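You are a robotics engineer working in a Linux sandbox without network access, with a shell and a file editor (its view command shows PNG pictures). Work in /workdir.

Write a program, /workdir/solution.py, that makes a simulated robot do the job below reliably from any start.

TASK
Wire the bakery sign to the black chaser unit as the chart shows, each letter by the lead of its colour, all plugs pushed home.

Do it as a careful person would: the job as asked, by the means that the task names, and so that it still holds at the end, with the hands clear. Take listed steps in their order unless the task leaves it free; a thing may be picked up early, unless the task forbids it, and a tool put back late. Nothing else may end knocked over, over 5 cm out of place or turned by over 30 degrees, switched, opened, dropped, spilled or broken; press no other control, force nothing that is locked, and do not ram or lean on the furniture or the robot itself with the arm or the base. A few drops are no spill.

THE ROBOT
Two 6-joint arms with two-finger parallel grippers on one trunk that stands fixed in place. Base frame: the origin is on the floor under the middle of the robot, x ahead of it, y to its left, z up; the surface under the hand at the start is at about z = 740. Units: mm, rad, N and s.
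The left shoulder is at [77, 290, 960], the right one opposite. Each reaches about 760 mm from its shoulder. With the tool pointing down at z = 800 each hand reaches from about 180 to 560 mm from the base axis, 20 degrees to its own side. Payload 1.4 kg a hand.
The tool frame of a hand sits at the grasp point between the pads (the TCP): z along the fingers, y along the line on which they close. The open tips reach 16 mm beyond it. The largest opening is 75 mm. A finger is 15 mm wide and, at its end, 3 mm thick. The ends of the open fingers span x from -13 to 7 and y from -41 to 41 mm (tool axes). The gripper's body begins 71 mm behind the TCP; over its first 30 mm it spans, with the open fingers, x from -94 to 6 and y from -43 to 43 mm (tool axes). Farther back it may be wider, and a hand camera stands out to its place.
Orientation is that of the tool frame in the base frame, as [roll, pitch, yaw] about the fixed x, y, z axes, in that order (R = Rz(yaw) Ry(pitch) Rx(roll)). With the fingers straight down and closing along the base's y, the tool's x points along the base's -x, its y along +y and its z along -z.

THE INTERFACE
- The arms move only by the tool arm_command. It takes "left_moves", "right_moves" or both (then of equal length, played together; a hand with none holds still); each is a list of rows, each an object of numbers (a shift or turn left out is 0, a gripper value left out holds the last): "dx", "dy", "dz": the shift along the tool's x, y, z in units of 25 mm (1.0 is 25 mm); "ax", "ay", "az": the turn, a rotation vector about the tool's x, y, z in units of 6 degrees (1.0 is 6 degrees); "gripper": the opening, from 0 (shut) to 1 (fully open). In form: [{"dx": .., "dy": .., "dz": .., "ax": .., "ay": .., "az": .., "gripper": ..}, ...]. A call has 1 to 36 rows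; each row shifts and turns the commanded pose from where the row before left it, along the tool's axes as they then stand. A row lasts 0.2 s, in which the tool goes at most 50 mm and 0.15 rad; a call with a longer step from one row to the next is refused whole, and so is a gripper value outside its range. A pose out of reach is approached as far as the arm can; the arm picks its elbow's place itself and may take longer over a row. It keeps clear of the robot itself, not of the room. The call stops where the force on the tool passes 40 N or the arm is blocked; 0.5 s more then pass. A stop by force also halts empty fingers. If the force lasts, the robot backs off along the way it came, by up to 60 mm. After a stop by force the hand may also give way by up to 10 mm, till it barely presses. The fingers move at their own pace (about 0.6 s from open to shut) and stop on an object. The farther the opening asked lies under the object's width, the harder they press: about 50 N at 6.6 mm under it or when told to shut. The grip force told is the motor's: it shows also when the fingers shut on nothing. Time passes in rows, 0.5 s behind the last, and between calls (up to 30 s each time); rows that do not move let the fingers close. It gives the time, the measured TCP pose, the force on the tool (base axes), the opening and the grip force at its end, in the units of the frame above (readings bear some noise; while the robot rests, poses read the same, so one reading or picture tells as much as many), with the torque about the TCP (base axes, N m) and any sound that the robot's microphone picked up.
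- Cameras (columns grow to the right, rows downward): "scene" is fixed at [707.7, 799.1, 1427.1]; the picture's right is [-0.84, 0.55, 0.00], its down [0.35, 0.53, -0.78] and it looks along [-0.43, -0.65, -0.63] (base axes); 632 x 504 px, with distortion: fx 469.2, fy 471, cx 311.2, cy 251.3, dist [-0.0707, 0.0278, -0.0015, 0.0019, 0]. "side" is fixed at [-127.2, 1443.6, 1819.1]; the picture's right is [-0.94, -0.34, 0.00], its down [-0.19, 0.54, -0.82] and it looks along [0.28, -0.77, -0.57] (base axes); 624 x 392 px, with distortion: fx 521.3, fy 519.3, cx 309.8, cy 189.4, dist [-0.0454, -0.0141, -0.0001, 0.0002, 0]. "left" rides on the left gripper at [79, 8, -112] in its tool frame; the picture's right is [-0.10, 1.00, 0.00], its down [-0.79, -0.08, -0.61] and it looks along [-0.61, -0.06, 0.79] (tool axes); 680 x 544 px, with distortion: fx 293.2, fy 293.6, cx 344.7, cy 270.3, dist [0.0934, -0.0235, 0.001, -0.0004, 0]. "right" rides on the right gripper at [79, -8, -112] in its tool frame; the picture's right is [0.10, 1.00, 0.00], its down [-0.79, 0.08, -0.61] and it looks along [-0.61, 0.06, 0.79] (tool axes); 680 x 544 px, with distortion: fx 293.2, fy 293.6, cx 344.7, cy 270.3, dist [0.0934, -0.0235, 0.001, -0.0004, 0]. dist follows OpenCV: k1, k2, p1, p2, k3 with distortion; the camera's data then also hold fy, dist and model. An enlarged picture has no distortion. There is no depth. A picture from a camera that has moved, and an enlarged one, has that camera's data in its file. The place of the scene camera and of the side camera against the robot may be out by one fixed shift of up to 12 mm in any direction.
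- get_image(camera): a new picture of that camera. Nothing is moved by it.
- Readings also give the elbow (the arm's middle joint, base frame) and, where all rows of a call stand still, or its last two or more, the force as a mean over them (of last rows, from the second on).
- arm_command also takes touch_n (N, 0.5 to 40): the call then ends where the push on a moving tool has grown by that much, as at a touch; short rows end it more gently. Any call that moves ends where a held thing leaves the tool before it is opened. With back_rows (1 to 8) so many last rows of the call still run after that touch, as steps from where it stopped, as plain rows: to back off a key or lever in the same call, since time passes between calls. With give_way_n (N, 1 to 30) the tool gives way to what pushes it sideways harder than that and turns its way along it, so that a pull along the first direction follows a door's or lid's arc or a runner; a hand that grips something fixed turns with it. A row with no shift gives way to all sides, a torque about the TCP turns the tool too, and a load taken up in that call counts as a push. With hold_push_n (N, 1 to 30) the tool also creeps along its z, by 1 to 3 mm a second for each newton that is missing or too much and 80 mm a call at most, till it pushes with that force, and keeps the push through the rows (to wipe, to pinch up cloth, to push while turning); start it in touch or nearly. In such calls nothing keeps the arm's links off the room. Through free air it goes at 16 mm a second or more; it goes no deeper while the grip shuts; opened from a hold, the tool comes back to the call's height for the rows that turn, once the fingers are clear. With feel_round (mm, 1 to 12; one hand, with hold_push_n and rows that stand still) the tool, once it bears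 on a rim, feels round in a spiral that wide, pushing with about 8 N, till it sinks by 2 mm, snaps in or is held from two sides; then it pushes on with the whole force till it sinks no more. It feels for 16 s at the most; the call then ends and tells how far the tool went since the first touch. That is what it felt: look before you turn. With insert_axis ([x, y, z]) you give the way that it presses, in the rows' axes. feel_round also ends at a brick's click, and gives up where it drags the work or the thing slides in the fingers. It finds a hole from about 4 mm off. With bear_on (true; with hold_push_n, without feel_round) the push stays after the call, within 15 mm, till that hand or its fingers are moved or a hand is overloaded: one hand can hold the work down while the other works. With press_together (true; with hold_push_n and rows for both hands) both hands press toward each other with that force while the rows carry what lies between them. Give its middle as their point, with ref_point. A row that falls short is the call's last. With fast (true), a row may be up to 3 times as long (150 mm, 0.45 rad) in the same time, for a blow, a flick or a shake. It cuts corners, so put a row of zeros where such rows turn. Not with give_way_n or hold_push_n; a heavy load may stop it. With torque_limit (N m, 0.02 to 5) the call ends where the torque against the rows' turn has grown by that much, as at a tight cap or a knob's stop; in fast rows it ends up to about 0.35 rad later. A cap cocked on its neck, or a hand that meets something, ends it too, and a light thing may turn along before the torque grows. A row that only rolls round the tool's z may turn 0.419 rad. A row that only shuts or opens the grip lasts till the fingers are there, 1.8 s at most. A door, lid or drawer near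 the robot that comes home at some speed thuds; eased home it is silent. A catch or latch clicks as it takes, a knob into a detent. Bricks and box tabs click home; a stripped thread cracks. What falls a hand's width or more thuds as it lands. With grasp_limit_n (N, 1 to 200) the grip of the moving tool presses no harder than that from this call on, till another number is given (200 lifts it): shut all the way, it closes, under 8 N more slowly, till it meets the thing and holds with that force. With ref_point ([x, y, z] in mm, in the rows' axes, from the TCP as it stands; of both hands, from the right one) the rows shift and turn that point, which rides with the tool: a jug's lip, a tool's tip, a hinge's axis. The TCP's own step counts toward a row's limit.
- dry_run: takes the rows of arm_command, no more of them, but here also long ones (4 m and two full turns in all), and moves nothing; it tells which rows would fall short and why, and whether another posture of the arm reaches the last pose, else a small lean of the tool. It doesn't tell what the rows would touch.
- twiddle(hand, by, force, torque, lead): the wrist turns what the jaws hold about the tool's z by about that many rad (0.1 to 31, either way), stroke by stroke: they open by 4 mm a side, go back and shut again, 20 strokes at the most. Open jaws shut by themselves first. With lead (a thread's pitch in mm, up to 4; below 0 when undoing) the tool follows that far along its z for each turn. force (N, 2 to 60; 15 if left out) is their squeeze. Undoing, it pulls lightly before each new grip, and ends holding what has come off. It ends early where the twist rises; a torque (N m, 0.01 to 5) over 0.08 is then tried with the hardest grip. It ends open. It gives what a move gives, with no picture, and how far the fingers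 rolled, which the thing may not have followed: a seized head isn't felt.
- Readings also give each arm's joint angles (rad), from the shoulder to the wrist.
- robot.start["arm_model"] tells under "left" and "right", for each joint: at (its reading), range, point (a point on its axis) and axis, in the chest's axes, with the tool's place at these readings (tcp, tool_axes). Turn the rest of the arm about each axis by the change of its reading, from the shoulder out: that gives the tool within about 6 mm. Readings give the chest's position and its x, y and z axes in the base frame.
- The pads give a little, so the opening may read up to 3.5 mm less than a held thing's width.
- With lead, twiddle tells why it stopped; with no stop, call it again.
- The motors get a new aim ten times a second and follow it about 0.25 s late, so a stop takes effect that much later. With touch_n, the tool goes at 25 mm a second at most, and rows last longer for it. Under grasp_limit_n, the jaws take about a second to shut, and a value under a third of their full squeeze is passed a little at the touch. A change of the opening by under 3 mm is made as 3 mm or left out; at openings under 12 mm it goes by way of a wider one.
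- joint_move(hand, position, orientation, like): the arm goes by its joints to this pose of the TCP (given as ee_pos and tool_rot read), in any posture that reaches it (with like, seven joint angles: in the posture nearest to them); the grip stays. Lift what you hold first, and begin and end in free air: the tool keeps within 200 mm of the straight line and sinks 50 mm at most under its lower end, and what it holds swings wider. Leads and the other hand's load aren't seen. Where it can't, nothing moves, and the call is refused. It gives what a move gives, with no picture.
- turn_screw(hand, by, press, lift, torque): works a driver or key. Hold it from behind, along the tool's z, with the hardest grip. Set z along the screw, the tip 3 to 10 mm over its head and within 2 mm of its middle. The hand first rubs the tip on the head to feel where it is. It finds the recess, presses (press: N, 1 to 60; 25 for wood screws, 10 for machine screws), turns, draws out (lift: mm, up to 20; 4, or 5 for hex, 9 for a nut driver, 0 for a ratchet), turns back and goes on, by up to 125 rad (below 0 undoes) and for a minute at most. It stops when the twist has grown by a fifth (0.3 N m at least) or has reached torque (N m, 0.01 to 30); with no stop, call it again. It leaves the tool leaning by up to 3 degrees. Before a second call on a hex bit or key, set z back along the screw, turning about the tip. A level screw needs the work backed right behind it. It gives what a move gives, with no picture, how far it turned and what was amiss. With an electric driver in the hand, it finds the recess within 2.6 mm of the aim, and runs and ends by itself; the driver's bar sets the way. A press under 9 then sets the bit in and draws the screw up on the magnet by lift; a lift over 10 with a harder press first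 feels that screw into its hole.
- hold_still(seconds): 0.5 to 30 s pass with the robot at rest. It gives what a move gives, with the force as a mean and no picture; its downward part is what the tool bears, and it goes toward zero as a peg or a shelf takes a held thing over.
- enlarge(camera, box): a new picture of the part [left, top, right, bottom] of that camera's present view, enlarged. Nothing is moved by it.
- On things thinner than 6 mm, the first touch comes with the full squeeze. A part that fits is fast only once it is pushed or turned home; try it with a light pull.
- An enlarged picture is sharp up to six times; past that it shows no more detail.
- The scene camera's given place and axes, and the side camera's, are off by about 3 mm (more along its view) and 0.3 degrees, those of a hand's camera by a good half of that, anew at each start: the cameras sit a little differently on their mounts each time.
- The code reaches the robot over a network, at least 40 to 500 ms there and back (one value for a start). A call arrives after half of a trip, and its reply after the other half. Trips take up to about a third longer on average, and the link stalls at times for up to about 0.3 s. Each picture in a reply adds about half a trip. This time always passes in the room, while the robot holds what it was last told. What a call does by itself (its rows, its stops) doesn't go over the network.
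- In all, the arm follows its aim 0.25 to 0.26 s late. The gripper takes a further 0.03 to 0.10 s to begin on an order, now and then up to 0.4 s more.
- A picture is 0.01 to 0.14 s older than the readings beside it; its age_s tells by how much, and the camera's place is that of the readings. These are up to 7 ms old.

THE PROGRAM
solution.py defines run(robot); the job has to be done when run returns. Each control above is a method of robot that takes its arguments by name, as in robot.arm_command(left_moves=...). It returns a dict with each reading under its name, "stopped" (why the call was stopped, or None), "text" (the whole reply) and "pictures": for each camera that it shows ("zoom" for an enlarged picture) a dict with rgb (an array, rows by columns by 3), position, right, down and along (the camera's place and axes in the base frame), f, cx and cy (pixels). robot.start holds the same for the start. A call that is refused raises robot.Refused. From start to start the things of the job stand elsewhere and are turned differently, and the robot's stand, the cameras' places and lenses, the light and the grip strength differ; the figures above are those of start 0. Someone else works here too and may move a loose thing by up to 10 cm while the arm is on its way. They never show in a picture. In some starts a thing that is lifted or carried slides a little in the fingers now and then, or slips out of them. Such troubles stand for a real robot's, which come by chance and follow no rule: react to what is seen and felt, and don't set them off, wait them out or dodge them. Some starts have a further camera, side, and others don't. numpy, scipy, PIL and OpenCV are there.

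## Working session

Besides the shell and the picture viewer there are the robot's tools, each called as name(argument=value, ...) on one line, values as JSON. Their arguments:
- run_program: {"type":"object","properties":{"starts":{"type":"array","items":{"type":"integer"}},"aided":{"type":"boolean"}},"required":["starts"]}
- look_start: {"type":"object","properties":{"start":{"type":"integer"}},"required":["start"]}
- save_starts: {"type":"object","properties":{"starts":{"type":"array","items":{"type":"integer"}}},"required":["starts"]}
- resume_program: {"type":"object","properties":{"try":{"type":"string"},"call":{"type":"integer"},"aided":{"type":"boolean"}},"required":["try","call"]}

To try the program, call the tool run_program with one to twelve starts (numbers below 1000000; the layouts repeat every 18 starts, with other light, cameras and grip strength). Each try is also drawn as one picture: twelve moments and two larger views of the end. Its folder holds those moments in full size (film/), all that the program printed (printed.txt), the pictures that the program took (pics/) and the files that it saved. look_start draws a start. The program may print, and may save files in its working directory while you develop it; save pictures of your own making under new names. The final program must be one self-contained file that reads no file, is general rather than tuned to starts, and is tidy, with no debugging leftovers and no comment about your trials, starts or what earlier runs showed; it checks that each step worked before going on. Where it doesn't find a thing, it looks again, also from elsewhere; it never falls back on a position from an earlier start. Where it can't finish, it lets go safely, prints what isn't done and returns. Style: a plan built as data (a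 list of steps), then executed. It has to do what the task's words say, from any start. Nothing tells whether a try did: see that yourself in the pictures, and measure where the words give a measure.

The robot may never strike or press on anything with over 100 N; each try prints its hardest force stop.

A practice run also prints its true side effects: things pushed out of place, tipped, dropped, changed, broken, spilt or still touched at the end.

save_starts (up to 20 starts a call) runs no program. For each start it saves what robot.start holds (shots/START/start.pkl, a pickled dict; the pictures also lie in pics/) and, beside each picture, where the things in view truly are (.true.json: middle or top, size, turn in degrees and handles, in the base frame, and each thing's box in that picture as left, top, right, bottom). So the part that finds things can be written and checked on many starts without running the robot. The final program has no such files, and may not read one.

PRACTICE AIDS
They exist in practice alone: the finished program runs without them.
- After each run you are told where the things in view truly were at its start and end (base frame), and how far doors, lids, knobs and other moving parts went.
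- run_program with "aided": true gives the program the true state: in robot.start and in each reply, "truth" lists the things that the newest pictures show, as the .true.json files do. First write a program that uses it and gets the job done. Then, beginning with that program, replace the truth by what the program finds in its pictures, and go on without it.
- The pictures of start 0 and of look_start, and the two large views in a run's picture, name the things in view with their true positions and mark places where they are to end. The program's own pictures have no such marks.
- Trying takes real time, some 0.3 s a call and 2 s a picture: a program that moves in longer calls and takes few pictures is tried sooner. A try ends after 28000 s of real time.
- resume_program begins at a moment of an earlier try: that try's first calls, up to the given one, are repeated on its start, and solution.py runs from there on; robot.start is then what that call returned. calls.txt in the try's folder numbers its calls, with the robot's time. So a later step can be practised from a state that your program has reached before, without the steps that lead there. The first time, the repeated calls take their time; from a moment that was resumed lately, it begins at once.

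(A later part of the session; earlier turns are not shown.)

```bash
cd /workdir && cat src/80_run.py
```

```text
# ---------------------------------------------------------------- the plan

Step = namedtuple("Step", "name action arguments", defaults=[()])


class Wiring(Job):
    """The steps of the job."""

    def __init__(self, robot):
        super().__init__(robot)
        self.leads = []

    def learn_rig(self):
        for arm in self.arms.values():
            self.park(arm)
        first = self.find_rig()
        for arm in sorted(self.arms.values(), key=lambda arm: arm is not first):
            self.tour(arm)
            self.park(arm)

    def read_chart(self):
        for (x, y, z), tilt in (((70, 0, 260), 72), ((110, 60, 280), 68)):
            for arm in self.nearest_first(self.rig[:3, 3]):
                self.make_way(arm)
                self.travel(arm, self.raised(arm, self.at_rig([x, y * arm.side, z], 0, tilt), 0), step=45)
                self.leads = chart_leads(self.zoom(arm, apply(self.rig @ CHART, CORNERS * (260, 160, 0))), self.rig)
                if self.leads:
                    return
        raise Trouble("the chart can't be read")

    def spot_leads(self):
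        """Notes on which side each lead lies."""
        best = dict.fromkeys(COLOURS, 0.5)
        for x, y in ((-45, 335), (20, 210)):
            for side in SIDE.values():
                view = self.look_from((x, y * side))
                for colour in (colour for colour in COLOURS if best[colour] < 0.9):
                    for score, plug in self.likely_plugs(view, colour)[:1]:
                        if score > best[colour]:
                            best[colour], self.sides[colour] = score, np.sign(self.local(plug[:3, 3])[1])
            if min(best.values()) > 0.7:
                break
        log('sides', self.sides, best)  #dev

    def recover(self, lead):
        """Lays down whatever a hand still holds."""
        end = "sign" if ("chaser", lead) in self.plugged else "chaser"
        for arm in self.arms.values():
            try:
                if self.hold is not None and self.widths[0] < arm.width < self.widths[1]:
                    self.put_down(arm, end, lead)
            finally:
                if arm.width < 16:
                    self.let_go(arm)

    def wire(self, end, lead):
        """Has goes at a socket until its plug is home."""
        misses = 0
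        for go in range(10 if end == "sign" else 7):
            if end == "sign" and ("chaser", lead) not in self.plugged:
                raise Trouble("its other end is not in")
            try:
                if end == "sign" and go == 5:
                    self.lay_anew(lead)
                self.plug_in(end, lead, move_first=misses % 3 == 2)
                misses = 0
            except Exception as trouble:
                print("%s: %s" % (lead.task(end), trouble))
                log('TROUBLE', trouble if isinstance(trouble, Trouble) else _tb.format_exc())  #dev
                STATS.append('T')  #dev
                misses += 1
                self.recover(lead)
            if (end, lead) in self.plugged:
                return
        raise Trouble("it did not come off in several goes")

    def inspect(self):
        """Looks at every plug that went in, and strikes off those that are no longer home."""
        for end, lead in sorted(self.plugged):
            out = self.standing(end, lead)
            if out is None or out >= FLUSH[end]:
                print("%s: the plug does not look home" % lead.task(end))
                self.plugged.remove((end, lead))
                self.begun.add((end, lead))

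    def withdraw(self):
        for arm in self.arms.values():
            self.rest(arm)

    def open_ends(self):
        """The sockets that lack their plug, from the middle of the chaser outward: plugs are turned beside its ends."""
        def rank(lead):
            arm = self.arms["left" if self.sides.get(lead.colour, 1) > 0 else "right"]
            socket = lead.socket("chaser")
            return abs(socket[1]), -np.linalg.norm(apply(self.rig, socket) - arm.base)

        return [(end, lead) for lead in sorted(self.leads, key=rank) for end in ENDS if (end, lead) not in self.plugged]


def survey_plan(job):
    return [Step("find the chaser and the sign", job.learn_rig),
            Step("read the chart", job.read_chart),
            Step("find the leads", job.spot_leads)]


def wiring_plan(job):
    return [Step(lead.task(end), job.wire, (end, lead)) for end, lead in job.open_ends()] \
        + [Step("check the plugs", job.inspect)]


def execute(job, step):
    """Carries out one step of a plan and tells whether it worked."""
    log('=====', step.name, 't=%.0f' % REC.time)  #dev
    STATS.append(' %s%s:' % (step.arguments[1].colour[0], step.arguments[0][0].upper()) if step.arguments else '')  #dev
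    try:
        step.action(*step.arguments)
    except Exception as trouble:
        print("Could not %s: %s" % (step.name, trouble))
        log('FAILED', trouble if isinstance(trouble, Trouble) else _tb.format_exc())  #dev
        return False
    return True


def run(robot):
    job = Wiring(robot)
    globals()['JOB'] = job  #dev
    if not all(execute(job, step) for step in survey_plan(job)):
        print("Not done: no lead is plugged in.")
        return
    for _ in range(3):
        for step in wiring_plan(job):
            execute(job, step)
        if not job.open_ends():
            break
    execute(job, Step("take the hands away", job.withdraw))
    undone = [lead.task(end) for end, lead in job.open_ends()]
    print("Not done: " + "; ".join(undone) if undone else "All twelve plugs are home.")
```

```bash
cd /workdir && cat src/55_pin.py src/10_base.py
```

```text
# ---------------------------------------------------------------- feeling for a socket

PIN = PIN_END - BODY[0]
TEST_PUSH = 7.0
# Each shove is a force (N) and how far the plug is rocked meanwhile (degrees).
SHOVES = {"chaser": ((13, 0), (17, 2), (21, -3), (25, 4), (29, -4), (32, 6)),
          "sign": ((13, 0), (16, 3), (19, -4), (21, 4), (22, -7), (23, 7))}
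# Where the pin first comes down (rig's axes). On the chaser's near side it pushes an arching cable aside, not down.
BESIDE = {"chaser": -16 * X, "sign": 7.5 * Y}
ROCKING = np.array([(0, 0), (1, 0), (0, 0.6), (-1, 0), (0, -0.6), (0.5, 0), (0, 0)])


class Pin:
    """A held plug's pin at a socket. Places are a depth along the socket and two figures across it, as read."""

    def __init__(self, cell, arm, end, mouth):
        self.cell, self.arm, self.mouth, self.shoves = cell, arm, mouth, SHOVES[end]
        self.beside = cell.rig[:3, :3] @ BESIDE[end] @ mouth[:3, 1:3]
        self.nose = apply(cell.hold, X * PIN_END)
        self.snaps = cell.snaps
        self.face = 0.0

    def at(self, depth, across=(0, 0), lean=(0, 0)):
        axes = (self.mouth @ frame(axes=turn(np.radians(np.r_[0, lean]))) @ inv(self.cell.hold))[:3, :3]
        return frame(apply(self.mouth, np.r_[depth, across]) - axes @ self.nose, axes)

    @property
    def tip(self):
        return apply(inv(self.mouth) @ self.arm.pose, self.nose)

    @property
    def snapped(self):
        return self.cell.snaps > self.snaps

    def bears(self, pose, force):
        return posture(self.arm, pose, force * self.mouth[:3, 0], 0) is not None

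    def push(self, poses, forces, step=10):
        """Goes through poses while pushing along the socket, and gives the depth at the end."""
        poses = [self.cell.within_reach(self.arm, pose) for pose in poses]
        self.cell.go(self.arm, *poses, step=step, swing=0.06, push=np.outer(forces, self.mouth[:3, 0]), point=self.nose)
        return self.tip[0]

    def land(self, across):
        """Sets the pin down lightly on the face, and gives the place."""
        self.draw_out(self.face + 3.5)
        self.cell.go(self.arm, self.at(min(self.tip[0], self.face - 5), self.tip[1:]), self.at(self.face - 4, across), step=7)
        self.cell.check_grip(self.arm)
        self.push([self.at(self.face + 1, across)], [0.5], step=2.5)
        return self.tip[1:]

    def draw_out(self, depth):
        """Pulls harder and harder till the pin is no deeper than a depth."""
        for pull in (2, 5, 9, 14, 19, 24):
            if self.tip[0] > depth:
                self.push([self.at(self.face - 5, self.tip[1:])] * 2, [-pull, 0])

    def ease(self):
        self.push([self.at(self.tip[0], self.tip[1:])], [0.5])

    def back_off(self):
        self.draw_out(self.face - 1)
        self.cell.go(self.arm, self.at(min(self.tip[0], -8), self.tip[1:]), self.at(-20), step=8)

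    def feel_face(self):
        """Finds the depth of the face beside the socket, and gives the depth there under the test push."""
        self.cell.go(self.arm, self.at(-9, self.beside), step=10)
        self.face = -1.0
        across = self.land(self.beside)
        self.face = self.tip[0]
        for _ in range(3):
            last, self.face = self.face, self.push([self.at(self.face + 2, across)], [2])
            if self.face - last < 1.8:
                break
        pressed = self.push([self.at(self.face + 2, across)], [TEST_PUSH])
        log('face: last %.1f light %.1f pressed %.1f' % (last, self.face, pressed), np.array(across), self.tip, self.arm.force)  #dev
        return pressed if 0 < pressed - self.face < 3.5 else self.face + 1.7

    def push_home(self, across):
        """Shoves harder and harder till the plug snaps in or turns out not to be in the socket. Gives how far it sank."""
        for force, rock in self.shoves:
            straight = self.at(self.face + PIN - 1, across)
            while force > 10 and not self.bears(straight, force):
                force -= 2
            poses = [self.at(self.face + PIN - 1, across, lean) for lean in (rock * ROCKING if rock else np.zeros((3, 2)))]
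            poses = [pose if self.bears(pose, force) else straight for pose in poses]
            sunk = self.push(poses + poses[-1:], [force] * len(poses) + [2], step=18) - self.face
            log('   shove %d: depth %.1f' % (force, sunk), self.tip, self.arm.width)  #dev
            self.cell.check_grip(self.arm)
            if self.snapped or sunk > PIN + 3 or (sunk < 1.5 and force > self.shoves[0][0]):
                break
            across = (across + self.tip[1:]) / 2
        STATS.append('%d%s' % (force, '' if self.snapped else '!'))  #dev
        return sunk

    def seek(self, tries=14):
        """Tries the likeliest places for the socket in turn. Tells whether the plug seems to have gone home."""
        pressed = self.feel_face()
        if self.face < -9:
            raise Trouble("something holds the plug back")
        if self.face > 10:
            return False
        sight = self.cell.hold[:3, :3].T @ unit(self.nose - LENS)
        places = grid(Y, Z, 6, 0.25)[:, 1:]
        off = np.linalg.norm((places - 0.6 * np.clip(self.face, -3, 3) * sight[1:] / sight[0]) / (1.1, 1.4), axis=1)
        belief = np.exp(-0.5 * off ** 2) + 0.04 * np.exp(-0.125 * off ** 2)
        side, trim = int(np.sqrt(len(places))), np.zeros(2)
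        for _ in range(tries):
            across = places[cv2.GaussianBlur(belief.reshape(side, side), (0, 0), 3.5).argmax()]
            landed = self.land(across + trim)
            if np.linalg.norm(landed - across) > 8:
                return False
            trim = np.clip(trim + 0.4 * (across - landed), -2, 2)
            gain = self.push([self.at(self.face + 2, landed)], [TEST_PUSH]) - pressed
            log('peck', across, 'landed', landed, 'gain %.1f' % gain, self.tip)  #dev
            STATS.append('.')  #dev
            if gain > 1.0 or self.snapped:
                sunk = self.push_home(landed)
                if self.snapped or PIN - 2 < sunk < PIN + 3:
                    return True
                if sunk > 3.5:
                    return False
            if gain < -1.5:
                self.face, pressed = min(self.face, pressed + gain - 0.8), pressed + gain + 0.5
            belief *= 1 - 0.9 * np.exp(-(np.linalg.norm(places - landed, axis=1) / 1.5) ** 4)
        return False
from collections import namedtuple
from itertools import islice, product

import cv2
import numpy as np
from scipy.ndimage import gaussian_filter1d
from scipy.spatial.transform import Rotation

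X, Y, Z = np.eye(3)
TABLE = 740.0
SIDE = {"left": 1, "right": -1}

# The rig's frame lies amid the chaser's sockets: x toward the sign, y toward socket 1, z up.
CHASER_TOP = 36.0
SIGN_FACE = 174.4
CHASER_SOCKETS = np.array([[0, 100 - 40 * k, 0] for k in range(6)], float)
SIGN_SOCKETS = np.array([[SIGN_FACE, 205 - 82 * k, -7.2] for k in range(6)], float)
DIGITS = np.array([[-27.57, 100.2, 0], [-27.13, 60.09, 0], [-26.81, 19.44, 0],
                   [-26.88, -20.49, 0], [-26.5, -59.77, 0], [-26.82, -99.43, 0]])
DIGIT_AREAS = np.array([106.5, 126.9, 125.8, 124.5, 138.6, 138.2])
MARKS = np.vstack([DIGITS, CHASER_SOCKETS, SIGN_SOCKETS])


class Trouble(Exception):
    """A step did not come off."""


# ---------------------------------------------------------------- geometry

def unit(v):
    return np.asarray(v, float) / np.linalg.norm(v)


def turn(vector):
    return cv2.Rodrigues(np.asarray(vector, float))[0]


def turn_of(matrix):
    return Rotation.from_matrix(matrix[:3, :3]).as_rotvec()


def frame(position=(0, 0, 0), axes=np.eye(3)):
    pose = np.eye(4)
    pose[:3, :3], pose[:3, 3] = axes, position
    return pose


def inv(pose):
    return frame(-pose[:3, 3] @ pose[:3, :3], pose[:3, :3].T)


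def apply(pose, points):
    return np.asarray(points, float) @ pose[:3, :3].T + pose[:3, 3]


def about(point, spin, shift=(0, 0, 0)):
    """The motion that turns by the vector spin about a point and then shifts."""
    axes = turn(spin)
    return frame(point - axes @ point + shift, axes)


def moved(pose, shift):
    return frame(pose[:3, 3] + shift, pose[:3, :3])


def squared(columns):
    u, _, v = np.linalg.svd(np.array(columns, float).T)
    return u @ v


def hand_pose(position, yaw=0.0, tilt=0.0, roll=0.0):
    """Fingers down, then leant forward by tilt and turned about the vertical by yaw (degrees)."""
    axes = Rotation.from_euler("ZYX", [yaw, -tilt, roll], degrees=True).as_matrix()
    return frame(position, axes @ np.diag([-1.0, 1.0, -1.0]))


def between(a, b, share):
    axes = a[:3, :3] @ turn(share * turn_of(inv(a) @ b))
    return frame(a[:3, 3] + share * (b[:3, 3] - a[:3, 3]), axes)


def apart(a, b):
    """The distance in mm and the angle in degrees between two poses."""
    return np.linalg.norm(a[:3, 3] - b[:3, 3]), np.degrees(np.linalg.norm(turn_of(inv(a) @ b)))


def heading(vector):
    return np.degrees(np.arctan2(vector[1], vector[0]))


def toward(degrees):
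    """The level unit vector at a heading."""
    return np.array([np.cos(np.radians(degrees)), np.sin(np.radians(degrees)), 0.0])


def wrapped(degrees):
    return (degrees + 180) % 360 - 180


def disc(radius):
    return cv2.getStructuringElement(cv2.MORPH_ELLIPSE, (2 * int(radius) + 1,) * 2)


class View:
    """A picture with its camera, whose pose has the axes right, down and along."""

    def __init__(self, picture):
        self.rgb = picture["rgb"]
        self.lens = np.array([[picture["f"], 0, picture["cx"]],
                              [0, picture.get("fy", picture["f"]), picture["cy"]], [0, 0, 1.0]])
        self.dist = np.array(picture.get("dist", np.zeros(5)), float)
        self.told = frame(picture["position"], squared([picture[k] for k in ("right", "down", "along")]))
        self.pose = self.told

    def pixels(self, points, pose=None):
        q = apply(inv(self.pose if pose is None else pose), points)
        depth = np.maximum(q[..., 2], 1e-3)
        x, y = q[..., 0] / depth, q[..., 1] / depth
        r = np.minimum(x * x + y * y, 3.0)
        k1, k2, p1, p2 = self.dist[:4]
        k = 1 + k1 * r + k2 * r * r
        u = x * k + 2 * p1 * x * y + p2 * (r + 2 * x * x)
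        v = y * k + p1 * (r + 2 * y * y) + 2 * p2 * x * y
        return np.stack([u * self.lens[0, 0] + self.lens[0, 2], v * self.lens[1, 1] + self.lens[1, 2]], -1)

    def rays(self, pixels):
        flat = cv2.undistortPoints(np.asarray(pixels, float).reshape(-1, 1, 2), self.lens, self.dist).reshape(-1, 2)
        return np.c_[flat, np.ones(len(flat))] @ self.pose[:3, :3].T

    def shows(self, points, margin=0):
        uv = self.pixels(points)
        return ((uv >= margin) & (uv <= np.array(self.rgb.shape[1::-1]) - 1 - margin)).all(-1)

    def flat(self, middle, across, down, half_width, half_height, step, image=None):
        """The picture drawn on a plane, and the place of each of its pixels."""
        u = np.arange(-half_width, half_width + step / 2, step)
        v = np.arange(-half_height, half_height + step / 2, step)
        places = middle + u[None, :, None] * across + v[:, None, None] * down
        table = np.clip(self.pixels(places), -9, 9999).astype(np.float32)
        drawn = cv2.remap(self.rgb if image is None else image, table, None, cv2.INTER_LINEAR)
        return drawn.astype(np.float32), places
```

```bash
cd /workdir && cat src/30_arm.py src/50_room.py
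```

```text
# ---------------------------------------------------------------- an arm, and how its true pose differs from its readings

OFFSET_SPREAD = np.radians([1.3, 0.5, 0.6, 2.0, 2.0, 2.0])
SAG = np.array([0, 0.0008, 0, 0.009, 0.008, 0])
SAG_SPREAD = np.array([0, 0.0005, 0.001, 0.003, 0.005, 0])
PLAY = np.array([0.002] * 3 + [0.5] * 3)
UNKNOWNS = 48
STIFFNESS = np.array([80, 80, 80, 10, 10, 10.0])
SLACK = np.radians([0.25, 0.55, 0.35, 0.4, 0.38, 0.3])


class Arm:
    """One arm's readings and chain. Its errors are six numbers a joint, the joints' sag and the camera's seat."""

    def __init__(self, name, start):
        model = start["arm_model"][name]
        self.name, self.side = name, SIDE[name]
        self.used = [i for i, axis in enumerate(model["axis"]) if np.any(axis)]
        chest = frame(start["chest position"], squared(start["chest axes"]))
        self.rest = np.array(model["at"])[self.used]
        self.limits = np.array(model["range"])[self.used]
        self.points = apply(chest, np.array(model["point"])[self.used])
        self.axes = np.array([chest[:3, :3] @ unit(model["axis"][i]) for i in self.used])
        self.tool = chest @ frame(model["tcp"], squared(model["tool_axes"]))
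        self.base = self.points[0]
        self.errors = np.zeros(UNKNOWNS)
        self.middle = 0.0
        self.read(start)
        self.aim, self.bias = self.joints, np.zeros(6)
        self.home = hand_pose([270, 360 * self.side, 980], 0, -8)
        self.ready = self.solve(hand_pose([380, 220 * self.side, 840], 0, 10))
        self.first = View(start["pictures"][name])
        self.eye = inv(self.told) @ self.first.told
        bench = bench_colour(self.first.rgb)
        self.balance = BENCH_TONE * bench[1] / bench

    def read(self, reply):
        axes = Rotation.from_euler("xyz", reply[self.name + "_tool_rot"]).as_matrix()
        self.told = frame(reply[self.name + "_ee_pos"], axes)
        self.joints = np.array(reply[self.name + "_joint angles"])[self.used]
        finer = self.solve(self.told, margin=-0.1)
        self.joints = self.joints if finer is None else finer
        self.width = reply[self.name + "_grip_width"]
        self.force = np.array(reply[self.name + "_ft_force"])

    def chain(self, joints):
        """The tool's pose, and each joint's point and axes (the first is the one it turns about)."""
        motion, points, bases = np.eye(4), [], []
        for point, axis, angle in zip(self.points, self.axes, joints - self.rest):
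            other = unit(np.cross(axis, X if abs(axis[2]) > 0.7 else Z))
            points.append(apply(motion, point))
            bases.append(np.array([axis, other, np.cross(axis, other)]) @ motion[:3, :3].T)
            motion = motion @ about(point, axis * angle)
        return motion @ self.tool, np.array(points), np.array(bases)

    def slopes(self, joints, point=(0, 0, 0)):
        """How a point of the tool moves (mm) and the tool turns with each joint."""
        tool, points, bases = self.chain(joints)
        return np.vstack([np.cross(bases[:, 0], apply(tool, point) - points).T, bases[:, 0].T])

    def yielding(self, joints, push, point=(0, 0, 0)):
        """How far the joints give way when a point of the tool pushes with a force (N)."""
        return self.slopes(joints, point)[:3].T @ push / 1000 / STIFFNESS

    def solve(self, target, joints=None, margin=0.0):
        """Joint angles that reach a pose, or None."""
        joints = self.joints if joints is None else joints
        low, high = self.limits[:, 0] + margin, self.limits[:, 1] - margin
        last = np.inf
        for count in range(40):
            tool, points, bases = self.chain(joints)
            miss = np.r_[(target[:3, 3] - tool[:3, 3]) / 200, turn_of(target @ inv(tool))]
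            size = np.linalg.norm(miss)
            if size < 2e-4:
                return joints
            if count > 8 and size > 0.98 * last:
                break
            slopes = np.vstack([np.cross(bases[:, 0], tool[:3, 3] - points).T / 200, bases[:, 0].T])
            step = slopes.T @ np.linalg.solve(slopes @ slopes.T + 1e-3 * np.eye(6), miss)
            joints, last = np.clip(joints + step * min(1, 0.5 / (np.abs(step).max() + 1e-9)), low, high), size
        return None

    def error_motions(self, joints):
        """For each joint its point, its usual sag, and what one unit of each unknown does there."""
        tool, points, bases = self.chain(joints)
        masses = [(1, 1.47, points[1:3].mean(0)), (2, 0.98, points[2:4].mean(0)), (3, 0.47, points[3:5].mean(0)),
                  (4, 0.4, points[5]), (5, 0.8, apply(tool, [-38, 0, -95]))]
        parts = []
        for j, (point, base) in enumerate(zip(points, bases)):
            lever = sum(mass * (place - point) for link, mass, place in masses if link >= j)
            torque = 9.81e-3 * np.cross(lever, -Z) @ base[0]
            built = 1.0 if j < 5 else 0.0
            effect = np.zeros((6, UNKNOWNS))
            effect[:3, 6 * j:6 * j + 3] = base.T * [OFFSET_SPREAD[j], 0.003 * built, 0.003 * built]
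            effect[3:, 6 * j + 3:6 * j + 6] = base.T * 0.8 * built
            effect[:3, 36 + j] = base[0] * torque * SAG_SPREAD[j]
            parts.append((point, np.r_[base[0] * torque * SAG[j], 0, 0, 0], effect))
        return parts

    def error(self, parts):
        """The motion that takes the tool from where it is read to where it is."""
        total = np.eye(4)
        for point, usual, effect in parts:
            motion = usual + effect @ self.errors
            total = total @ about(point, motion[:3], motion[3:])
        return total

    @property
    def seat(self):
        return frame(self.errors[45:] * 1.5, turn(self.errors[42:45] * 0.003))

    @property
    def pose(self):
        return self.error(self.error_motions(self.joints)) @ self.told

    def camera(self, view):
        """The pose of this hand's camera at a view, and how it changes with each unknown."""
        pose = self.error(view.parts) @ view.told @ self.seat
        slopes = np.zeros((6, UNKNOWNS))
        for point, _, effect in view.parts:
            slopes[:3] += effect[:3]
            slopes[3:] += effect[3:] + np.cross(effect[:3].T, pose[:3, 3] - point).T
        slopes[:3, 42:45] = pose[:3, :3] * 0.003
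        slopes[3:, 45:] = pose[:3, :3] * 1.5
        return pose, slopes

    def joints_for(self, target, joints=None):
        """What the joints have to read for the tool to be at a pose, or None."""
        joints = self.joints if joints is None else joints
        for _ in range(3):
            last, joints = joints, self.solve(inv(self.error(self.error_motions(joints))) @ target, joints)
            if joints is None or np.abs(joints - last).max() < 0.01:
                break
        return joints


def rows_through(poses, step, swing, grip=None):
    """The rows that lead straight from each pose to the next, at most step mm and swing rad at a time."""
    rows = []
    for a, b in zip(poses, poses[1:]):
        distance, angle = apart(a, b)
        count = max(1, int(np.ceil(max(distance / step, np.radians(angle) / swing))))
        for i in range(count):
            change = inv(between(a, b, i / count)) @ between(a, b, (i + 1) / count)
            values = np.r_[change[:3, 3] / 25, np.degrees(turn_of(change)) / 6]
            rows.append(dict(zip(("dx", "dy", "dz", "ax", "ay", "az"), map(float, values))))
    if grip is not None:
        rows[0]["gripper"] = float(np.clip(grip / 75, 0, 1))
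    return rows


class Cell:
    """The robot at its bench: it moves, looks, and keeps the rig's pose and the arms' errors up to date."""

    def __init__(self, robot):
        self.robot = robot
        self.arms = {name: Arm(name, robot.start) for name in SIDE}
        self.rig = None
        self.sightings = []
        self.snaps = 0

    def command(self, arm, rows, aim=None, **options):
        """Runs rows that end at the joint angles aim, and tells whether they did."""
        for i in range(0, len(rows), 36):
            reply = self.robot.arm_command(**{arm.name + "_moves": rows[i:i + 36]}, **options)
            for each in self.arms.values():
                each.read(reply)
            self.snaps += "snap" in str(reply.get("heard"))
            if reply["stopped"] or "out of reach" in reply["text"]:
                arm.aim = arm.joints
                return False
        arm.aim = arm.aim if aim is None else aim
        return True

    def drive(self, arm, stops, step=30, swing=0.12, grip=None, push=None, point=(0, 0, 0), **options):
        """Moves through joint angles in one call. The command leads each joint by its slack, and by what
        it will yield to a push (N, at a point of the tool; one for all stops or one for each)."""
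        joints, lead, aims = arm.joints, arm.aim - arm.joints, [arm.aim]
        way = np.zeros(6)
        for stop, force in zip(stops, np.broadcast_to(0 if push is None else push, (len(stops), 3))):
            last, joints = joints, stop
            change = joints - last
            long = np.abs(change).max() > 0.2
            if long:
                before = arm.solve(between(arm.chain(joints)[0], arm.chain(last)[0], 0.2), joints)
                change = change if before is None else joints - before
            way = np.where(np.abs(change) > 0.0008, np.sign(change), way)
            lead = np.where(way != 0, arm.bias + way * SLACK, np.clip(lead, arm.bias - SLACK, arm.bias + SLACK))
            if not long and push is None:
                aims.append(last + lead - 0.2 * way * SLACK)
            aims.append(joints + lead + arm.yielding(joints, force, point))
        aims = np.clip(aims, arm.limits[:, 0], arm.limits[:, 1])
        rows = rows_through([arm.chain(aim)[0] for aim in aims], step, swing, grip)
        done = self.command(arm, rows, aims[-1], **options)
        if done and push is None:
            arm.bias = arm.bias + 0.7 * np.abs(way) * np.clip(joints - arm.joints, -0.03, 0.03)
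        return done

    def go(self, arm, *targets, **options):
        """Moves the tool through poses in one call."""
        stops = [arm.joints]
        for target in targets:
            joints = arm.joints_for(target, stops[-1])
            stops.append(arm.joints_for(target, arm.ready) if joints is None else joints)
            if stops[-1] is None:
                raise Trouble("a pose is out of the %s arm's reach" % arm.name)
        return self.drive(arm, stops[1:], **options)

    def within_reach(self, arm, pose):
        """The pose, or as much of the way to it as the arm can go."""
        poses = (between(arm.pose, pose, share) for share in (1, 0.8, 0.6, 0.4, 0.2))
        return next((nearer for nearer in poses if arm.joints_for(nearer) is not None), arm.pose)

    def settle(self, arm, target, within=1.0, degrees=1.0, tries=4, point=(0, 0, 0)):
        """Nudges the tool until a point that rides with it is where the target has it."""
        for _ in range(tries):
            now = arm.pose
            if np.linalg.norm(apply(now, point) - apply(target, point)) < within and apart(now, target)[1] < degrees:
                return True
            self.go(arm, target, step=10)
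        return np.linalg.norm(apply(arm.pose, point) - apply(target, point)) < 2 * within

    def grip(self, arm, width, **options):
        self.command(arm, [{"gripper": float(np.clip(width / 75, 0, 1))}, {}], **options)

    def look(self, arm, box=None):
        """A picture by a hand's camera, enlarged to a box if one is given, with the camera's true pose."""
        if box is None:
            view = View(self.robot.get_image(camera=arm.name)["pictures"][arm.name])
        else:
            view = View(self.robot.enlarge(camera=arm.name, box=[int(v) for v in box])["pictures"]["zoom"])
        view.arm, view.parts = arm, arm.error_motions(arm.joints)
        view.pose = arm.camera(view)[0]
        return view

    def zoom(self, arm, points):
        """An enlarged picture that takes in some points."""
        pixels = arm.first.pixels(points, arm.pose @ arm.eye @ arm.seat)
        edge = np.array(arm.first.rgb.shape[1::-1])
        low = np.clip(pixels.min(0), 0, edge - 60)
        return self.look(arm, np.r_[low, np.clip(pixels.max(0), low + 50, edge - 1)])

    def look_at(self, arm, plug, around):
        """An enlarged picture of a plug and of what lies within so many mm of it."""
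        return self.zoom(arm, apply(plug, CORNERS * (np.r_[PIN_END, BODY[1:]] + around)))

    def sight(self, view, rough=False):
        """Fits a view to the marks that it shows and learns from them. Gives their number."""
        start = view.arm.camera(view)[0]
        view.pose = start
        if all(other.arm is not view.arm for other in self.sightings):
            # An arm may be off by more than the digits are apart, so its first view has to show all six.
            rig = find_rig(view, self.rig)
            if rig is None:
                return 0
            view.pose = self.rig @ inv(rig) @ start
        if rough:
            view.pose, _ = fit_camera(view, start, self.rig, find_marks(view, self.rig, 19), PLAY * 18)
        marks = find_marks(view, self.rig, 6)
        view.pose, marks = fit_camera(view, start, self.rig, marks, PLAY * (18 if rough else 3))
        view.marks = marks
        if len(marks) >= (8 if rough else 4):
            self.sightings.append(view)
            self.calibrate()
            view.pose, _ = fit_camera(view, view.arm.camera(view)[0], self.rig, marks, PLAY * 1.5)
        return len(marks)

    def calibrate(self):
        """Least squares for the rig's pose and both arms' errors over all sightings."""
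        first = {name: 4 + UNKNOWNS * i for i, name in enumerate(self.arms)}
        for _ in range(2):
            normal = np.diag(np.r_[1e-4, 1e-4, 4.0, 1.0, np.ones(2 * UNKNOWNS)])
            pull = -np.r_[0, 0, 4.0 * (self.rig[2, 3] - TABLE - CHASER_TOP), 0,
                          np.concatenate([arm.errors for arm in self.arms.values()])]
            for view in self.sightings:
                pose, by_errors = view.arm.camera(view)
                miss, slopes = mark_misses(view, pose, self.rig, view.marks)
                motion = np.zeros((6, len(pull)))
                motion[3:, :3] = -np.eye(3)
                motion[:, 3] = -np.r_[Z, np.cross(Z, pose[:3, 3] - self.rig[:3, 3])]
                motion[:, first[view.arm.name]:first[view.arm.name] + UNKNOWNS] = by_errors
                weight = np.linalg.inv(0.25 ** 2 * np.eye(len(miss)) + (slopes * PLAY ** 2) @ slopes.T)
                if view is not self.sightings[-1]:
                    weight /= max(1.0, miss @ weight @ miss / (len(miss) + 12))
                normal += motion.T @ (slopes.T @ weight @ slopes) @ motion
                pull += motion.T @ (slopes.T @ weight @ miss)
            change = np.linalg.solve(normal, pull)
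            self.rig = about(self.rig[:3, 3], Z * change[3], change[:3]) @ self.rig
            for name, arm in self.arms.items():
                arm.errors = arm.errors + change[first[name]:first[name] + UNKNOWNS]

    def at_rig(self, position, yaw=0.0, tilt=0.0, roll=0.0):
        return self.rig @ hand_pose(position, yaw, tilt, roll)

    def park(self, arm):
        above = moved(arm.pose, Z * max(0.0, 930 - arm.pose[2, 3]))
        self.go(arm, above, arm.home, step=40, grip=75)

    def find_rig(self):
        guess = frame([340, 0, TABLE + CHASER_TOP])
        for name, place in (("left", (290, 20, 985)), ("right", (290, -20, 985)),
                            ("left", (370, 110, 970)), ("right", (370, -110, 970))):
            arm = self.arms[name]
            self.go(arm, hand_pose(place), step=40)
            view = self.look(arm)
            self.rig = find_rig(view, guess)
            if self.rig is not None and self.sight(view, rough=True) >= 8:
                return arm
            self.sightings = []
            self.park(arm)
        raise Trouble("the chaser is not to be seen")

    def tour(self, arm):
        """Shows the rig to a hand's camera from many postures."""
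        s, seen = arm.side, 0
        stops = [((-10, 40, 170), 0, 12, 0), ((0, -30, 100), 0, 25, 0), ((20, 0, 90), -45, 35, 0),
                 ((20, 60, 130), 35, 10, 0), ((0, 150, 150), 0, 10, -22), ((10, 170, 110), -50, 35, 0),
                 ((40, 250, 130), -75, 25, 0), ((0, 300, 190), -35, 10, 0)]
        for extra in ([], [((-30, 0, 210), 0, 12, 0)]):
            for (x, y, z), yaw, tilt, roll in extra + stops:
                poses = (self.at_rig([x - nearer / 2, s * (y + nearer), z], s * yaw, tilt, s * roll) for nearer in (0, 40, 80))
                for pose in islice((pose for pose in poses if arm.joints_for(pose, arm.ready) is not None), 1):
                    self.go(arm, pose, step=40)
                    seen += self.sight(self.look(arm), rough=seen < 5) >= 8
            if seen >= 4:
                return
        raise Trouble("the %s hand's camera does not make out the rig" % arm.name)

# ---------------------------------------------------------------- where a hand has room

# Boxes in the rig's frame: the chaser, the sign's foot, its letters, and the chart's stand.
FIXTURES = np.array([[(-38.5, -129, -CHASER_TOP), (38.5, 129, 0)],
                     [(SIGN_FACE, -252, -CHASER_TOP), (275, 252, 12)],
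                     [(243, -250, -CHASER_TOP), (265, 250, 113)],
                     [(340, -260, -CHASER_TOP), (520, 260, 300)]])
BENCH = np.array([(-115, -420, -99), (330, 450, 99)], float)
PLUG_BOXES = {"chaser": [(-8, -8, 0), (8, 8, 37)], "sign": [(-37, -8, -8), (0, 8, 8)]}
CHEST_PLATE = np.array([(-200, -410, 800), (150, 410, 845)], float)
LENS = np.array([86.0, 0, -118])
PAD = np.array([-5.0, 0, 9])
WRIST_RADIUS = 38.0
ELBOW_ROOM = 169.0
CRUISE = 120.0


def line(corners, step=7):
    corners = np.array(corners, float)
    return np.vstack([np.linspace(a, b, int(np.linalg.norm(b - a) / step) + 2) for a, b in zip(corners, corners[1:])])


SPINE = line([X * -40, X * PIN_END])
FINGER = line([(6, 0, -70), (6, 0, 16), (-10, 0, 16), (-24, 0, 0), (-42, 0, -23), (-60, 0, -39), (-94, 0, -55)])
FINGER_THICKNESS = np.interp(FINGER[:, 2], (-58, -12, 16), (21, 7, 3))
PALM = np.vstack([line([(6, -43, z), (6, 43, z), (-94, 43, z), (-94, -43, z), (6, -43, z)], 15) for z in (-60, -100)]
                 + [line([(6, 0, -95), LENS + Z * 14], 15), LENS + CORNERS * (14, 22, 14)])


def box_gap(points, box):
    """How far points keep from a box; below zero inside it."""
    out = np.maximum(box[0] - points, points - box[1])
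    return np.linalg.norm(np.maximum(out, 0), axis=-1) + np.minimum(out.max(-1), 0)


def hidden_by(points, eye, boxes):
    """Whether a box stands between the eye and each point."""
    rays = np.where(np.abs(points - eye) < 1e-9, 1e-9, points - eye)
    hidden = np.zeros(points.shape[:-1], bool)
    for low, high in boxes:
        a, b = (low - eye) / rays, (high - eye) / rays
        enters, leaves = np.minimum(a, b).max(-1), np.maximum(a, b).min(-1)
        hidden |= (enters < leaves) & (enters < 1) & (leaves > 0)
    return hidden


def fingers(width):
    """Points on the inner and outer edges of both fingers, in the tool's frame."""
    return np.vstack([FINGER + np.outer(width / 2 + FINGER_THICKNESS * out, side * Y) for side in (-1, 1) for out in (0, 1)])


def least_gap(points, boxes):
    return box_gap(np.asarray(points)[:, None], np.transpose(boxes, (1, 0, 2))).min()


def hand_points(width):
    return np.vstack([fingers(width), PALM])


def wrist_points(arm, joints):
    """The middles of the wrist's motors, in the tool's frame."""
    tool, points, bases = arm.chain(joints)
    return apply(inv(tool), [points[3], points[4], points[4] + 30 * bases[4, 0]])


def off_the_chest(told):
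    """Whether the robot lets its hand be sent to a pose, for the plate at its chest."""
    return all(box_gap(apply(told, points), CHEST_PLATE).min() > least for points, least in ((LENS, 36), (FINGER, 24), (PALM, 19)))


def posture(arm, pose, push=(0, 0, 0), spare=10):
    """Joint angles for a pose that leave some reach to spare and allow a push (N), or None."""
    joints = arm.joints_for(pose, arm.ready)
    if joints is None:
        return None
    sent = joints + arm.yielding(joints, push)
    inside = (np.minimum(joints, sent) > arm.limits[:, 0] + 0.04) & (np.maximum(joints, sent) < arm.limits[:, 1] - 0.04)
    told, points, _ = arm.chain(joints)
    clear = np.hypot(*points[2, :2]) > ELBOW_ROOM and off_the_chest(told) and off_the_chest(arm.chain(sent)[0])
    farther = moved(told, spare * unit((told[:3, 3] - arm.base) * [1, 1, 0]))
    return joints if inside.all() and clear and arm.solve(farther, joints) is not None else None
```

```bash
cd /workdir && ls runs | tail -20; grep -n "=====" runs/042_start204/log.txt | tail -8; awk '/=====.*orange.*sign|=====.*sign.*orange/{f=1} f' runs/042_start204/log.txt | cut -c1-170 | head -150
```

```text
036_start19
037_start20
037_start23
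037_start3
037_start6
038_start108
038_start115
038_start117
038_start119
038_start120
038_start122
039_start119
040_start119
041_start119
042_start201
042_start204
042_start211
042_start213
042_start214
042_start215
90: 261 ===== plug the red lead into output 2 t=491
106: 302 ===== plug the red lead into letter A t=569
119: 329 ===== plug the green lead into output 1 t=627
138: 375 ===== plug the green lead into letter B t=724
150: 402 ===== plug the orange lead into output 6 t=773
166: 445 ===== plug the orange lead into letter Y t=856
315: 721 ===== check the plugs t=1553
328: 755 ===== take the hands away t=1590
```

```bash
cd /workdir && sed -n 150,330p runs/042_start204/log.txt | cut -c1-190
```

```text
 402 ===== plug the orange lead into output 6 t=773
 405 survey right orange [('0.96', 'rig [ -26.  -231.1  -29.6] h 150'), ('0.88', 'rig [ 253.8 -345.5  -29.6] h -27'), ('0.48', 'rig [ 168.1 -306.7  -29.6] h 144'), ('0.46', 'rig [ 188.5 -315
 405 take right Take(way=-1, tilt=-10, roll=0, back=10.5, opening=30, skew=0)
 407 close look 1.00 q 0.98 rig [ -27.8 -230.7  -29.3] h 153 moved [-1.8  0.4  0.3]
 412 shut 12.50 off [-0.2 -0.1  0.6]
 418 in hand 0.71 c [ 6.3 -0.6 12.3] g 79.9 tip [29.  -0.6 16.3] guess c [ 4.7  0.  13.5] g 79.9
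 423 pivoted [  49.9 -111.5    2.3] 12.90
 426 in hand 0.80 c [-4.7 -0.2 19.2] g 24.5 tip [ 4.9 -0.2 40.1] guess c [-1.4 -0.6 20.2] g 24.0
 426 landing [  65.  -278.5  -29.6] 25
 430 in hand 0.80 c [-4.  -1.  19.5] g 24.8 tip [ 5.6 -1.  40.3] guess c [-4.7 -0.2 19.2] g 24.5
 432 insert right chaser spin 84
 437 face: last 1.4 light 1.7 pressed 2.2 [18.  -3.7] [ 2.2 18.7 -4.4] [ 1.2  1.3 13.6]
 440 peck [0.  1.2] landed [-0.2  0.5] gain 2.9 [5.1 0.7 0.8]
 441    shove 13: depth 5.5 [7.2 0.9 2. ] 12.20
 442    [heard: snap]
 442    shove 17: depth 8.7 [10.5  1.7  3.3] 12.20
 445 ===== plug the orange lead into letter Y t=856
 447 survey right orange [('0.96', 'rig [  32.1 -177.6  -29.6] h -93')] None
 447 take left Take(way=1, tilt=22, roll=0, back=4.6, opening=30, skew=0)
 450 close look 0.94 q 1.00 rig [  30.4 -183.5  -25. ] h -90 moved [-1.7 -5.9  4.6]
 454 shut 12.50 off [ 1.3 -1.8  1. ]
 457 in hand 0.47 c [-4.5 -0.  13.5] g -67.6 tip [-25.8  -0.   22.3] guess c [-7.   0.  11.4] g -67.7
 459 insert left sign spin 0
 465 face: last 8.8 light 8.9 pressed 11.1 [ 7.8 -0.7] [11.1 10.7 -0.3] [-3.1 -3.7  0.5]
 468 peck [ 0. -1.] landed [ 0.4 -0.9] gain 0.5 [11.6  2.9 -1.3]
 471 peck [-0.8 -1.8] landed [1.2 0.7] gain 0.8 [11.9  3.4  0.4]
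 474 peck [-0.8 -2. ] landed [ 0.9 -9.6] gain 0.9 [12.   3.3 -9.3]
 477 peck [-0.8 -2. ] landed [-0.6 -1.1] gain 0.5 [11.6  2.4 -2. ]
 480 peck [ 0.2 -2.8] landed [-1.1 -0.5] gain 0.6 [11.7  1.   0. ]
 483 peck [ 0.2 -2.8] landed [0.2 1.2] gain 0.8 [12.   2.8 -1.2]
 486 peck [ 0.2 -2.8] landed [-0.6  1.4] gain 0.6 [11.7  1.3  2.1]
 489 peck [ 0.2 -2.8] landed [ 0.5 -1.2] gain 0.9 [12.   3.   1.4]
 492 peck [ 0. -3.] landed [ 0.1 -3.1] gain 0.7 [11.8  2.8 -2.5]
 495 peck [-1.8 -2.5] landed [-0.8 -5.5] gain 0.7 [11.8  2.1 -9.1]
 498 peck [-1.8 -2.5] landed [-0.7 -6.2] gain 0.6 [11.7  1.5 -6.4]
 501 peck [-1.8 -2.5] landed [-0.9 -1.3] gain 0.9 [12.   1.3 -1.4]
 504 peck [ 2. -2.] landed [-0.9  1.8] gain 0.9 [12.   1.5  2.9]
 507 peck [ 2. -2.] landed [0.2 0.5] gain 0.5 [11.6  2.2  0.6]
 511 in hand 0.48 c [-3.4 -1.4 13.9] g -50.2 tip [-21.1  -1.5  28.6] guess c [-7.   0.  11.4] g -67.7
 513 insert left sign spin 0
 519 face: last 8.1 light 9.0 pressed 11.3 [8.9 0.2] [11.3 12.8  1.5] [-14.    6.7   1.7]
 522 peck [ 0. -1.] landed [ 2.  -3.5] gain 0.4 [11.7  4.2 -4.5]
 525 peck [ 0. -1.] landed [ 1.8 -3.5] gain 0.5 [11.9  4.  -5.2]
 528 peck [ 0. -1.] landed [-0.   0.5] gain 0.5 [11.8  2.3 -2.5]
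 531 peck [ 0.  -1.5] landed [0.2 2. ] gain 0.8 [12.1  3.3 -0.1]
 534 peck [ 0.  -1.5] landed [-0.9 -2. ] gain 0.8 [12.1  0.8 -1.4]
 537 peck [ 0.8 -1.2] landed [-0.5 -0.3] gain 0.6 [11.9  2.2  1.1]
 540 peck [ 1.  -1.2] landed [-0.3  4.9] gain 0.6 [11.9  2.3  5.1]
 543 peck [ 1.  -1.2] landed [1.6 6.7] gain 2.7 [14.1  4.1  8.9]
 544    shove 13: depth 3.4 [12.3  2.3  7.5] 12.20
 545    shove 16: depth 3.6 [12.6  1.7  8.5] 12.20
 546    shove 19: depth 4.0 [12.9  2.4  7.2] 12.20
 547    shove 21: depth 3.7 [12.7  2.1  8.2] 12.20
 548    shove 22: depth 4.3 [13.2  2.4  8. ] 12.20
 549    shove 23: depth 3.8 [12.7  2.1  8.1] 12.20
 554 in hand 0.47 c [-4.6 -1.1 15. ] g -49.8 tip [-22.2  -1.3  29.9] guess c [-7.   0.  11.4] g -67.7
 556 insert left sign spin 0
 562 face: last 8.8 light 9.2 pressed 12.1 [7.  0.7] [12.1  8.4  2.9] [-12.    4.4   0.5]
 565 peck [ 0. -1.] landed [ 0.6 -1.7] gain -0.0 [12.1  2.5 -0.3]
 568 peck [-0.2  0. ] landed [-0.2  5.5] gain 2.3 [14.4  4.   9.3]
 569    shove 13: depth 3.8 [13.   2.2  8.4] 12.20
 570    shove 16: depth 3.7 [12.9  1.9  9.5] 12.20
 571    shove 19: depth 4.4 [13.6  2.1  8.7] 12.20
 572    shove 21: depth 3.8 [13.   2.3  8.4] 12.20
 573    [stopped: stopped in row 15 (left hand): the force on the tool passed its limit at 40 N (the readings are from after the stop); the commanded pose is now the measured one]
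 573    shove 22: depth 3.1 [12.3  2.   8.6] 12.20
 574    [stopped: stopped in row 20 (left hand): the force on the tool passed its limit at 40 N (the readings are from after the stop); the commanded pose is now the measured one]
 574    shove 23: depth 2.8 [12.   2.1  8.7] 12.20
 577 peck [-0.2  0. ] landed [2.3 7.4] gain 2.8 [14.9  4.3  9.8]
 578    shove 13: depth 3.7 [12.9  2.8  8.6] 12.20
 579    shove 16: depth 4.0 [13.2  2.5  9.3] 12.20
 580    shove 19: depth 4.2 [13.4  2.9  8.7] 12.20
 581    shove 21: depth 4.2 [13.4  2.6  9. ] 12.20
 582    [stopped: stopped in row 15 (left hand): the force on the tool passed its limit at 40 N (the readings are from after the stop); the commanded pose is now the measured one]
 582    shove 22: depth 2.9 [12.1  2.3  8.7] 12.20
 583    [stopped: stopped in row 11 (left hand): the force on the tool passed its limit at 40 N (the readings are from after the stop); the commanded pose is now the measured one]
 583    shove 23: depth 3.1 [12.4  2.4  8.9] 12.20
 586 peck [-0.2  0. ] landed [1.9 7.4] gain 2.5 [14.6  4.7  9. ]
 587    shove 13: depth 3.6 [12.8  2.8  8.1] 12.20
 588    shove 16: depth 4.2 [13.4  2.6  8.6] 12.20
 589    shove 19: depth 4.4 [13.6  2.6  8.2] 12.20
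 590    [stopped: stopped in row 17 (left hand): the force on the tool passed its limit at 40 N (the readings are from after the stop); the commanded pose is now the measured one]
 590    shove 21: depth 2.9 [12.1  2.   8.8] 12.20
 591    [stopped: stopped in row 16 (left hand): the force on the tool passed its limit at 40 N (the readings are from after the stop); the commanded pose is now the measured one]
 591    shove 22: depth 3.4 [12.6  2.1  8.8] 12.20
 592    [stopped: stopped in row 20 (left hand): the force on the tool passed its limit at 40 N (the readings are from after the stop); the commanded pose is now the measured one]
 592    shove 23: depth 3.2 [12.4  2.4  8.8] 12.20
 595 peck [-0.2  0. ] landed [1.9 6.9] gain 2.9 [15.   4.2  9.2]
 596    shove 13: depth 3.9 [13.1  2.6  7.4] 12.20
 597    shove 16: depth 3.9 [13.1  2.3  7.8] 12.20
 598    shove 19: depth 4.0 [13.2  2.6  7.2] 12.20
 599    [stopped: stopped in row 17 (left hand): the force on the tool passed its limit at 40 N (the readings are from after the stop); the commanded pose is now the measured one]
 599    shove 21: depth 3.0 [12.2  2.   8.8] 12.20
 600    [stopped: stopped in row 16 (left hand): the force on the tool passed its limit at 40 N (the readings are from after the stop); the commanded pose is now the measured one]
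 600    shove 22: depth 3.2 [12.4  2.1  8.9] 12.20
 601    [stopped: stopped in row 19 (left hand): the force on the tool passed its limit at 40 N (the readings are from after the stop); the commanded pose is now the measured one]
 601    shove 23: depth 2.9 [12.1  2.7  9. ] 12.20
 604 peck [-0.2  0. ] landed [1.8 6.5] gain 2.8 [14.9  4.2  8. ]
 605    shove 13: depth 3.7 [12.9  2.4  7.3] 12.20
 606    shove 16: depth 4.3 [13.5  2.2  8. ] 12.20
 607    shove 19: depth 4.3 [13.6  2.5  6.8] 12.20
 608    shove 21: depth 4.1 [13.3  2.6  7.5] 12.20
 609    [stopped: stopped in row 15 (left hand): the force on the tool passed its limit at 40 N (the readings are from after the stop); the commanded pose is now the measured one]
 609    shove 22: depth 3.2 [12.5  1.9  8.8] 12.20
 610    [stopped: stopped in row 19 (left hand): the force on the tool passed its limit at 40 N (the readings are from after the stop); the commanded pose is now the measured one]
 610    shove 23: depth 3.1 [12.3  2.1  8.9] 12.20
 613 peck [-0.2  0. ] landed [1.1 5.9] gain 2.7 [14.8  3.4  8.5]
 614    shove 13: depth 3.7 [12.9  2.1  6.5] 12.20
 615    shove 16: depth 4.1 [13.3  2.1  6.9] 12.20
 616    shove 19: depth 4.2 [13.4  2.2  6.5] 12.20
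 617    [stopped: stopped in row 17 (left hand): the force on the tool passed its limit at 40 N (the readings are from after the stop); the commanded pose is now the measured one]
 617    shove 21: depth 2.9 [12.2  2.2  8.7] 12.20
 618    [stopped: stopped in row 15 (left hand): the force on the tool passed its limit at 40 N (the readings are from after the stop); the commanded pose is now the measured one]
 618    shove 22: depth 3.3 [12.5  2.3  8.7] 12.20
 619    [stopped: stopped in row 11 (left hand): the force on the tool passed its limit at 40 N (the readings are from after the stop); the commanded pose is now the measured one]
 619    shove 23: depth 3.1 [12.3  2.8  8. ] 12.20
 622 peck [-0.2  0. ] landed [0.4 5.6] gain 2.2 [14.3  3.7  7.1]
 623    shove 13: depth 3.9 [13.1  1.1  6.5] 12.20
 624    shove 16: depth 3.6 [12.8  1.6  6.4] 12.20
 625    shove 19: depth 4.0 [13.2  1.5  6.3] 12.20
 626    [stopped: stopped in row 17 (left hand): the force on the tool passed its limit at 40 N (the readings are from after the stop); the commanded pose is now the measured one]
 626    shove 21: depth 2.9 [12.1  1.9  8.5] 12.20
 627    [stopped: stopped in row 16 (left hand): the force on the tool passed its limit at 40 N (the readings are from after the stop); the commanded pose is now the measured one]
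 627    shove 22: depth 3.4 [12.6  2.   8.2] 12.20
 628    [stopped: stopped in row 12 (left hand): the force on the tool passed its limit at 40 N (the readings are from after the stop); the commanded pose is now the measured one]
 628    shove 23: depth 3.2 [12.4  2.   8.4] 12.20
 631 peck [-0.2  0. ] landed [0.3 5.2] gain 2.5 [14.6  3.2  7.2]
 632    shove 13: depth 4.0 [13.2  0.9  5.7] 12.20
 633    shove 16: depth 3.9 [13.1  1.1  5.9] 12.20
 634    shove 19: depth 3.8 [13.   1.5  5.6] 12.20
 635    shove 21: depth 3.5 [12.7  1.4  6. ] 12.20
 636    [stopped: stopped in row 14 (left hand): the force on the tool passed its limit at 40 N (the readings are from after the stop); the commanded pose is now the measured one]
 636    shove 22: depth 3.2 [12.4  2.   8.3] 12.20
 637    [stopped: stopped in row 10 (left hand): the force on the tool passed its limit at 40 N (the readings are from after the stop); the commanded pose is now the measured one]
 637    shove 23: depth 2.8 [12.   2.2  8.4] 12.20
 640 peck [-0.2  0. ] landed [-0.3  4.6] gain 2.1 [14.2  2.8  6.6]
 641    shove 13: depth 3.9 [13.1  0.6  5.5] 12.20
 642    shove 16: depth 3.5 [12.7  0.9  5.6] 12.20
 643    shove 19: depth 3.8 [13.   1.3  5.1] 12.20
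 644    [stopped: stopped in row 17 (left hand): the force on the tool passed its limit at 40 N (the readings are from after the stop); the commanded pose is now the measured one]
 644    shove 21: depth 0.8 [10.  11.6  3.5] 12.20
 649 TROUBLE the plug does not go in
 656 survey right orange [('0.92', 'rig [  95.  -227.3  -29.6] h -48')] None
 656 take right Take(way=1, tilt=22, roll=0, back=4.6, opening=30, skew=0)
 659 close look 0.96 q 1.00 rig [  93.6 -225.2  -27.7] h -48 moved [-1.4  2.1  1.9]
 663 shut 16.70 off [-0.4 -0.7  0.1]
 668 shut 16.30 off [-1.  -0.  -1.3]
 669 TROUBLE the fingers did not close on the plug
 671 survey right orange [('0.93', 'rig [  94.7 -227.1  -29.6] h -48')] None
 671 shift right Take(way=1, tilt=15, roll=0, back=5, opening=26, skew=0) to rig [  56.4 -255.   -29.6] h -48 (0, -18, 18)
 673 close look 0.93 q 1.00 rig [  93.4 -225.1  -27.8] h -48 moved [-1.4  2.   1.8]
 677 shut 16.70 off [-1.8 -0.4 -1. ]
 683 shut 12.50 off [ 0.8 -1.8 -0.2]
 691 survey right orange [('0.94', 'rig [  52.  -250.2  -29.6] h -72'), ('0.52', 'rig [  41.8 -135.2  -29.6] h 102')] None
 691 take right Take(way=1, tilt=22, roll=0, back=4.6, opening=30, skew=0)
 693 close look 0.98 q 1.00 rig [  51.3 -248.6  -27.3] h -70 moved [-0.7  1.6  2.3]
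 698 shut 16.00 off [-0.1 -0.4 -0.2]
 703 shut 12.50 off [-0.8 -0.2 -1.6]
 706 in hand 0.72 c [-7.7  0.4 18.1] g -68.6 tip [-29.1   0.4  26.5] guess c [-7.6  0.  15.2] g -68.3
 708 insert right sign spin 0
 713 face: last 0.8 light 1.2 pressed 3.2 [7.  1.2] [3.2 5.2 2.1] [-12.   -2.2   1. ]
 716 peck [ 0.  -0.5] landed [-1.  -1.8] gain 2.3 [ 5.5 -1.1 -0. ]
 717    shove 13: depth 4.9 [ 6.1 -0.2 -1.1] 12.20
 718    [heard: snap]
 718    shove 16: depth 9.6 [10.8  0.6 -0.3] 12.20
 721 ===== check the plugs t=1553
 725 standing chaser green 0 marks 6 0.99 out 0.2 [ 0.  -0.6]
 727 standing chaser red 0 marks 6 0.94 out 0.4 [0.6 0.6]
 729 standing chaser yellow 0 marks 6 1.00 out 0.5 [0. 0.]
 732 standing chaser blue 0 marks 6 0.99 out 1.1 [0. 0.]
 734 standing chaser white 0 marks 6 0.78 out 1.1 [0.6 0. ]
 738 standing chaser orange 0 marks 6 1.00 out 0.2 [0. 0.]
 742 standing sign green 0 marks 0 1.00 out -2.0 [0. 0.]
 744 standing sign red 0 marks 0 1.00 out -1.9 [0. 0.]
 746 standing sign yellow 0 marks 0 1.00 out -1.2 [0. 0.]
 749 standing sign blue 0 marks 0 1.00 out -2.1 [0. 0.]
 753 standing sign white 0 marks 0 0.84 out 0.1 [1.5 0. ]
 755 standing sign orange 0 marks 0 0.94 out -2.0 [ 0.  -1.5]
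 755 ===== take the hands away t=1590
 756  yC:.17 yS:..13 bC:.13 bS:.16 wC:..13 wS:..16 rC:.17 rS:.19 gC:.25 gS:.16 oC:.17 oS:......................23!..23!.23!.23!.23!.23!.23!.23!.23!.21!TTs.16
```

```bash
cd /workdir && for d in runs/037* runs/038* runs/042*; do echo $d; grep -E "=====|^[0-9]+ (insert|take) " $d/log.txt | awk '/=====/{s=$0} /insert/ && /sign/{print "   ", s, "|", $0}' | sed -E 's/[0-9]+ ===== plug the //; s/ lead into letter//' | cut -c1-100 | tr '\n' ';' ; echo; done
```

```text
runs/037_start20

runs/037_start23

runs/037_start3

runs/037_start6

runs/038_start108

runs/038_start115

runs/038_start117

runs/038_start119

runs/038_start120

runs/038_start122

runs/042_start201

runs/042_start204

runs/042_start211

runs/042_start213

runs/042_start214

runs/042_start215
```

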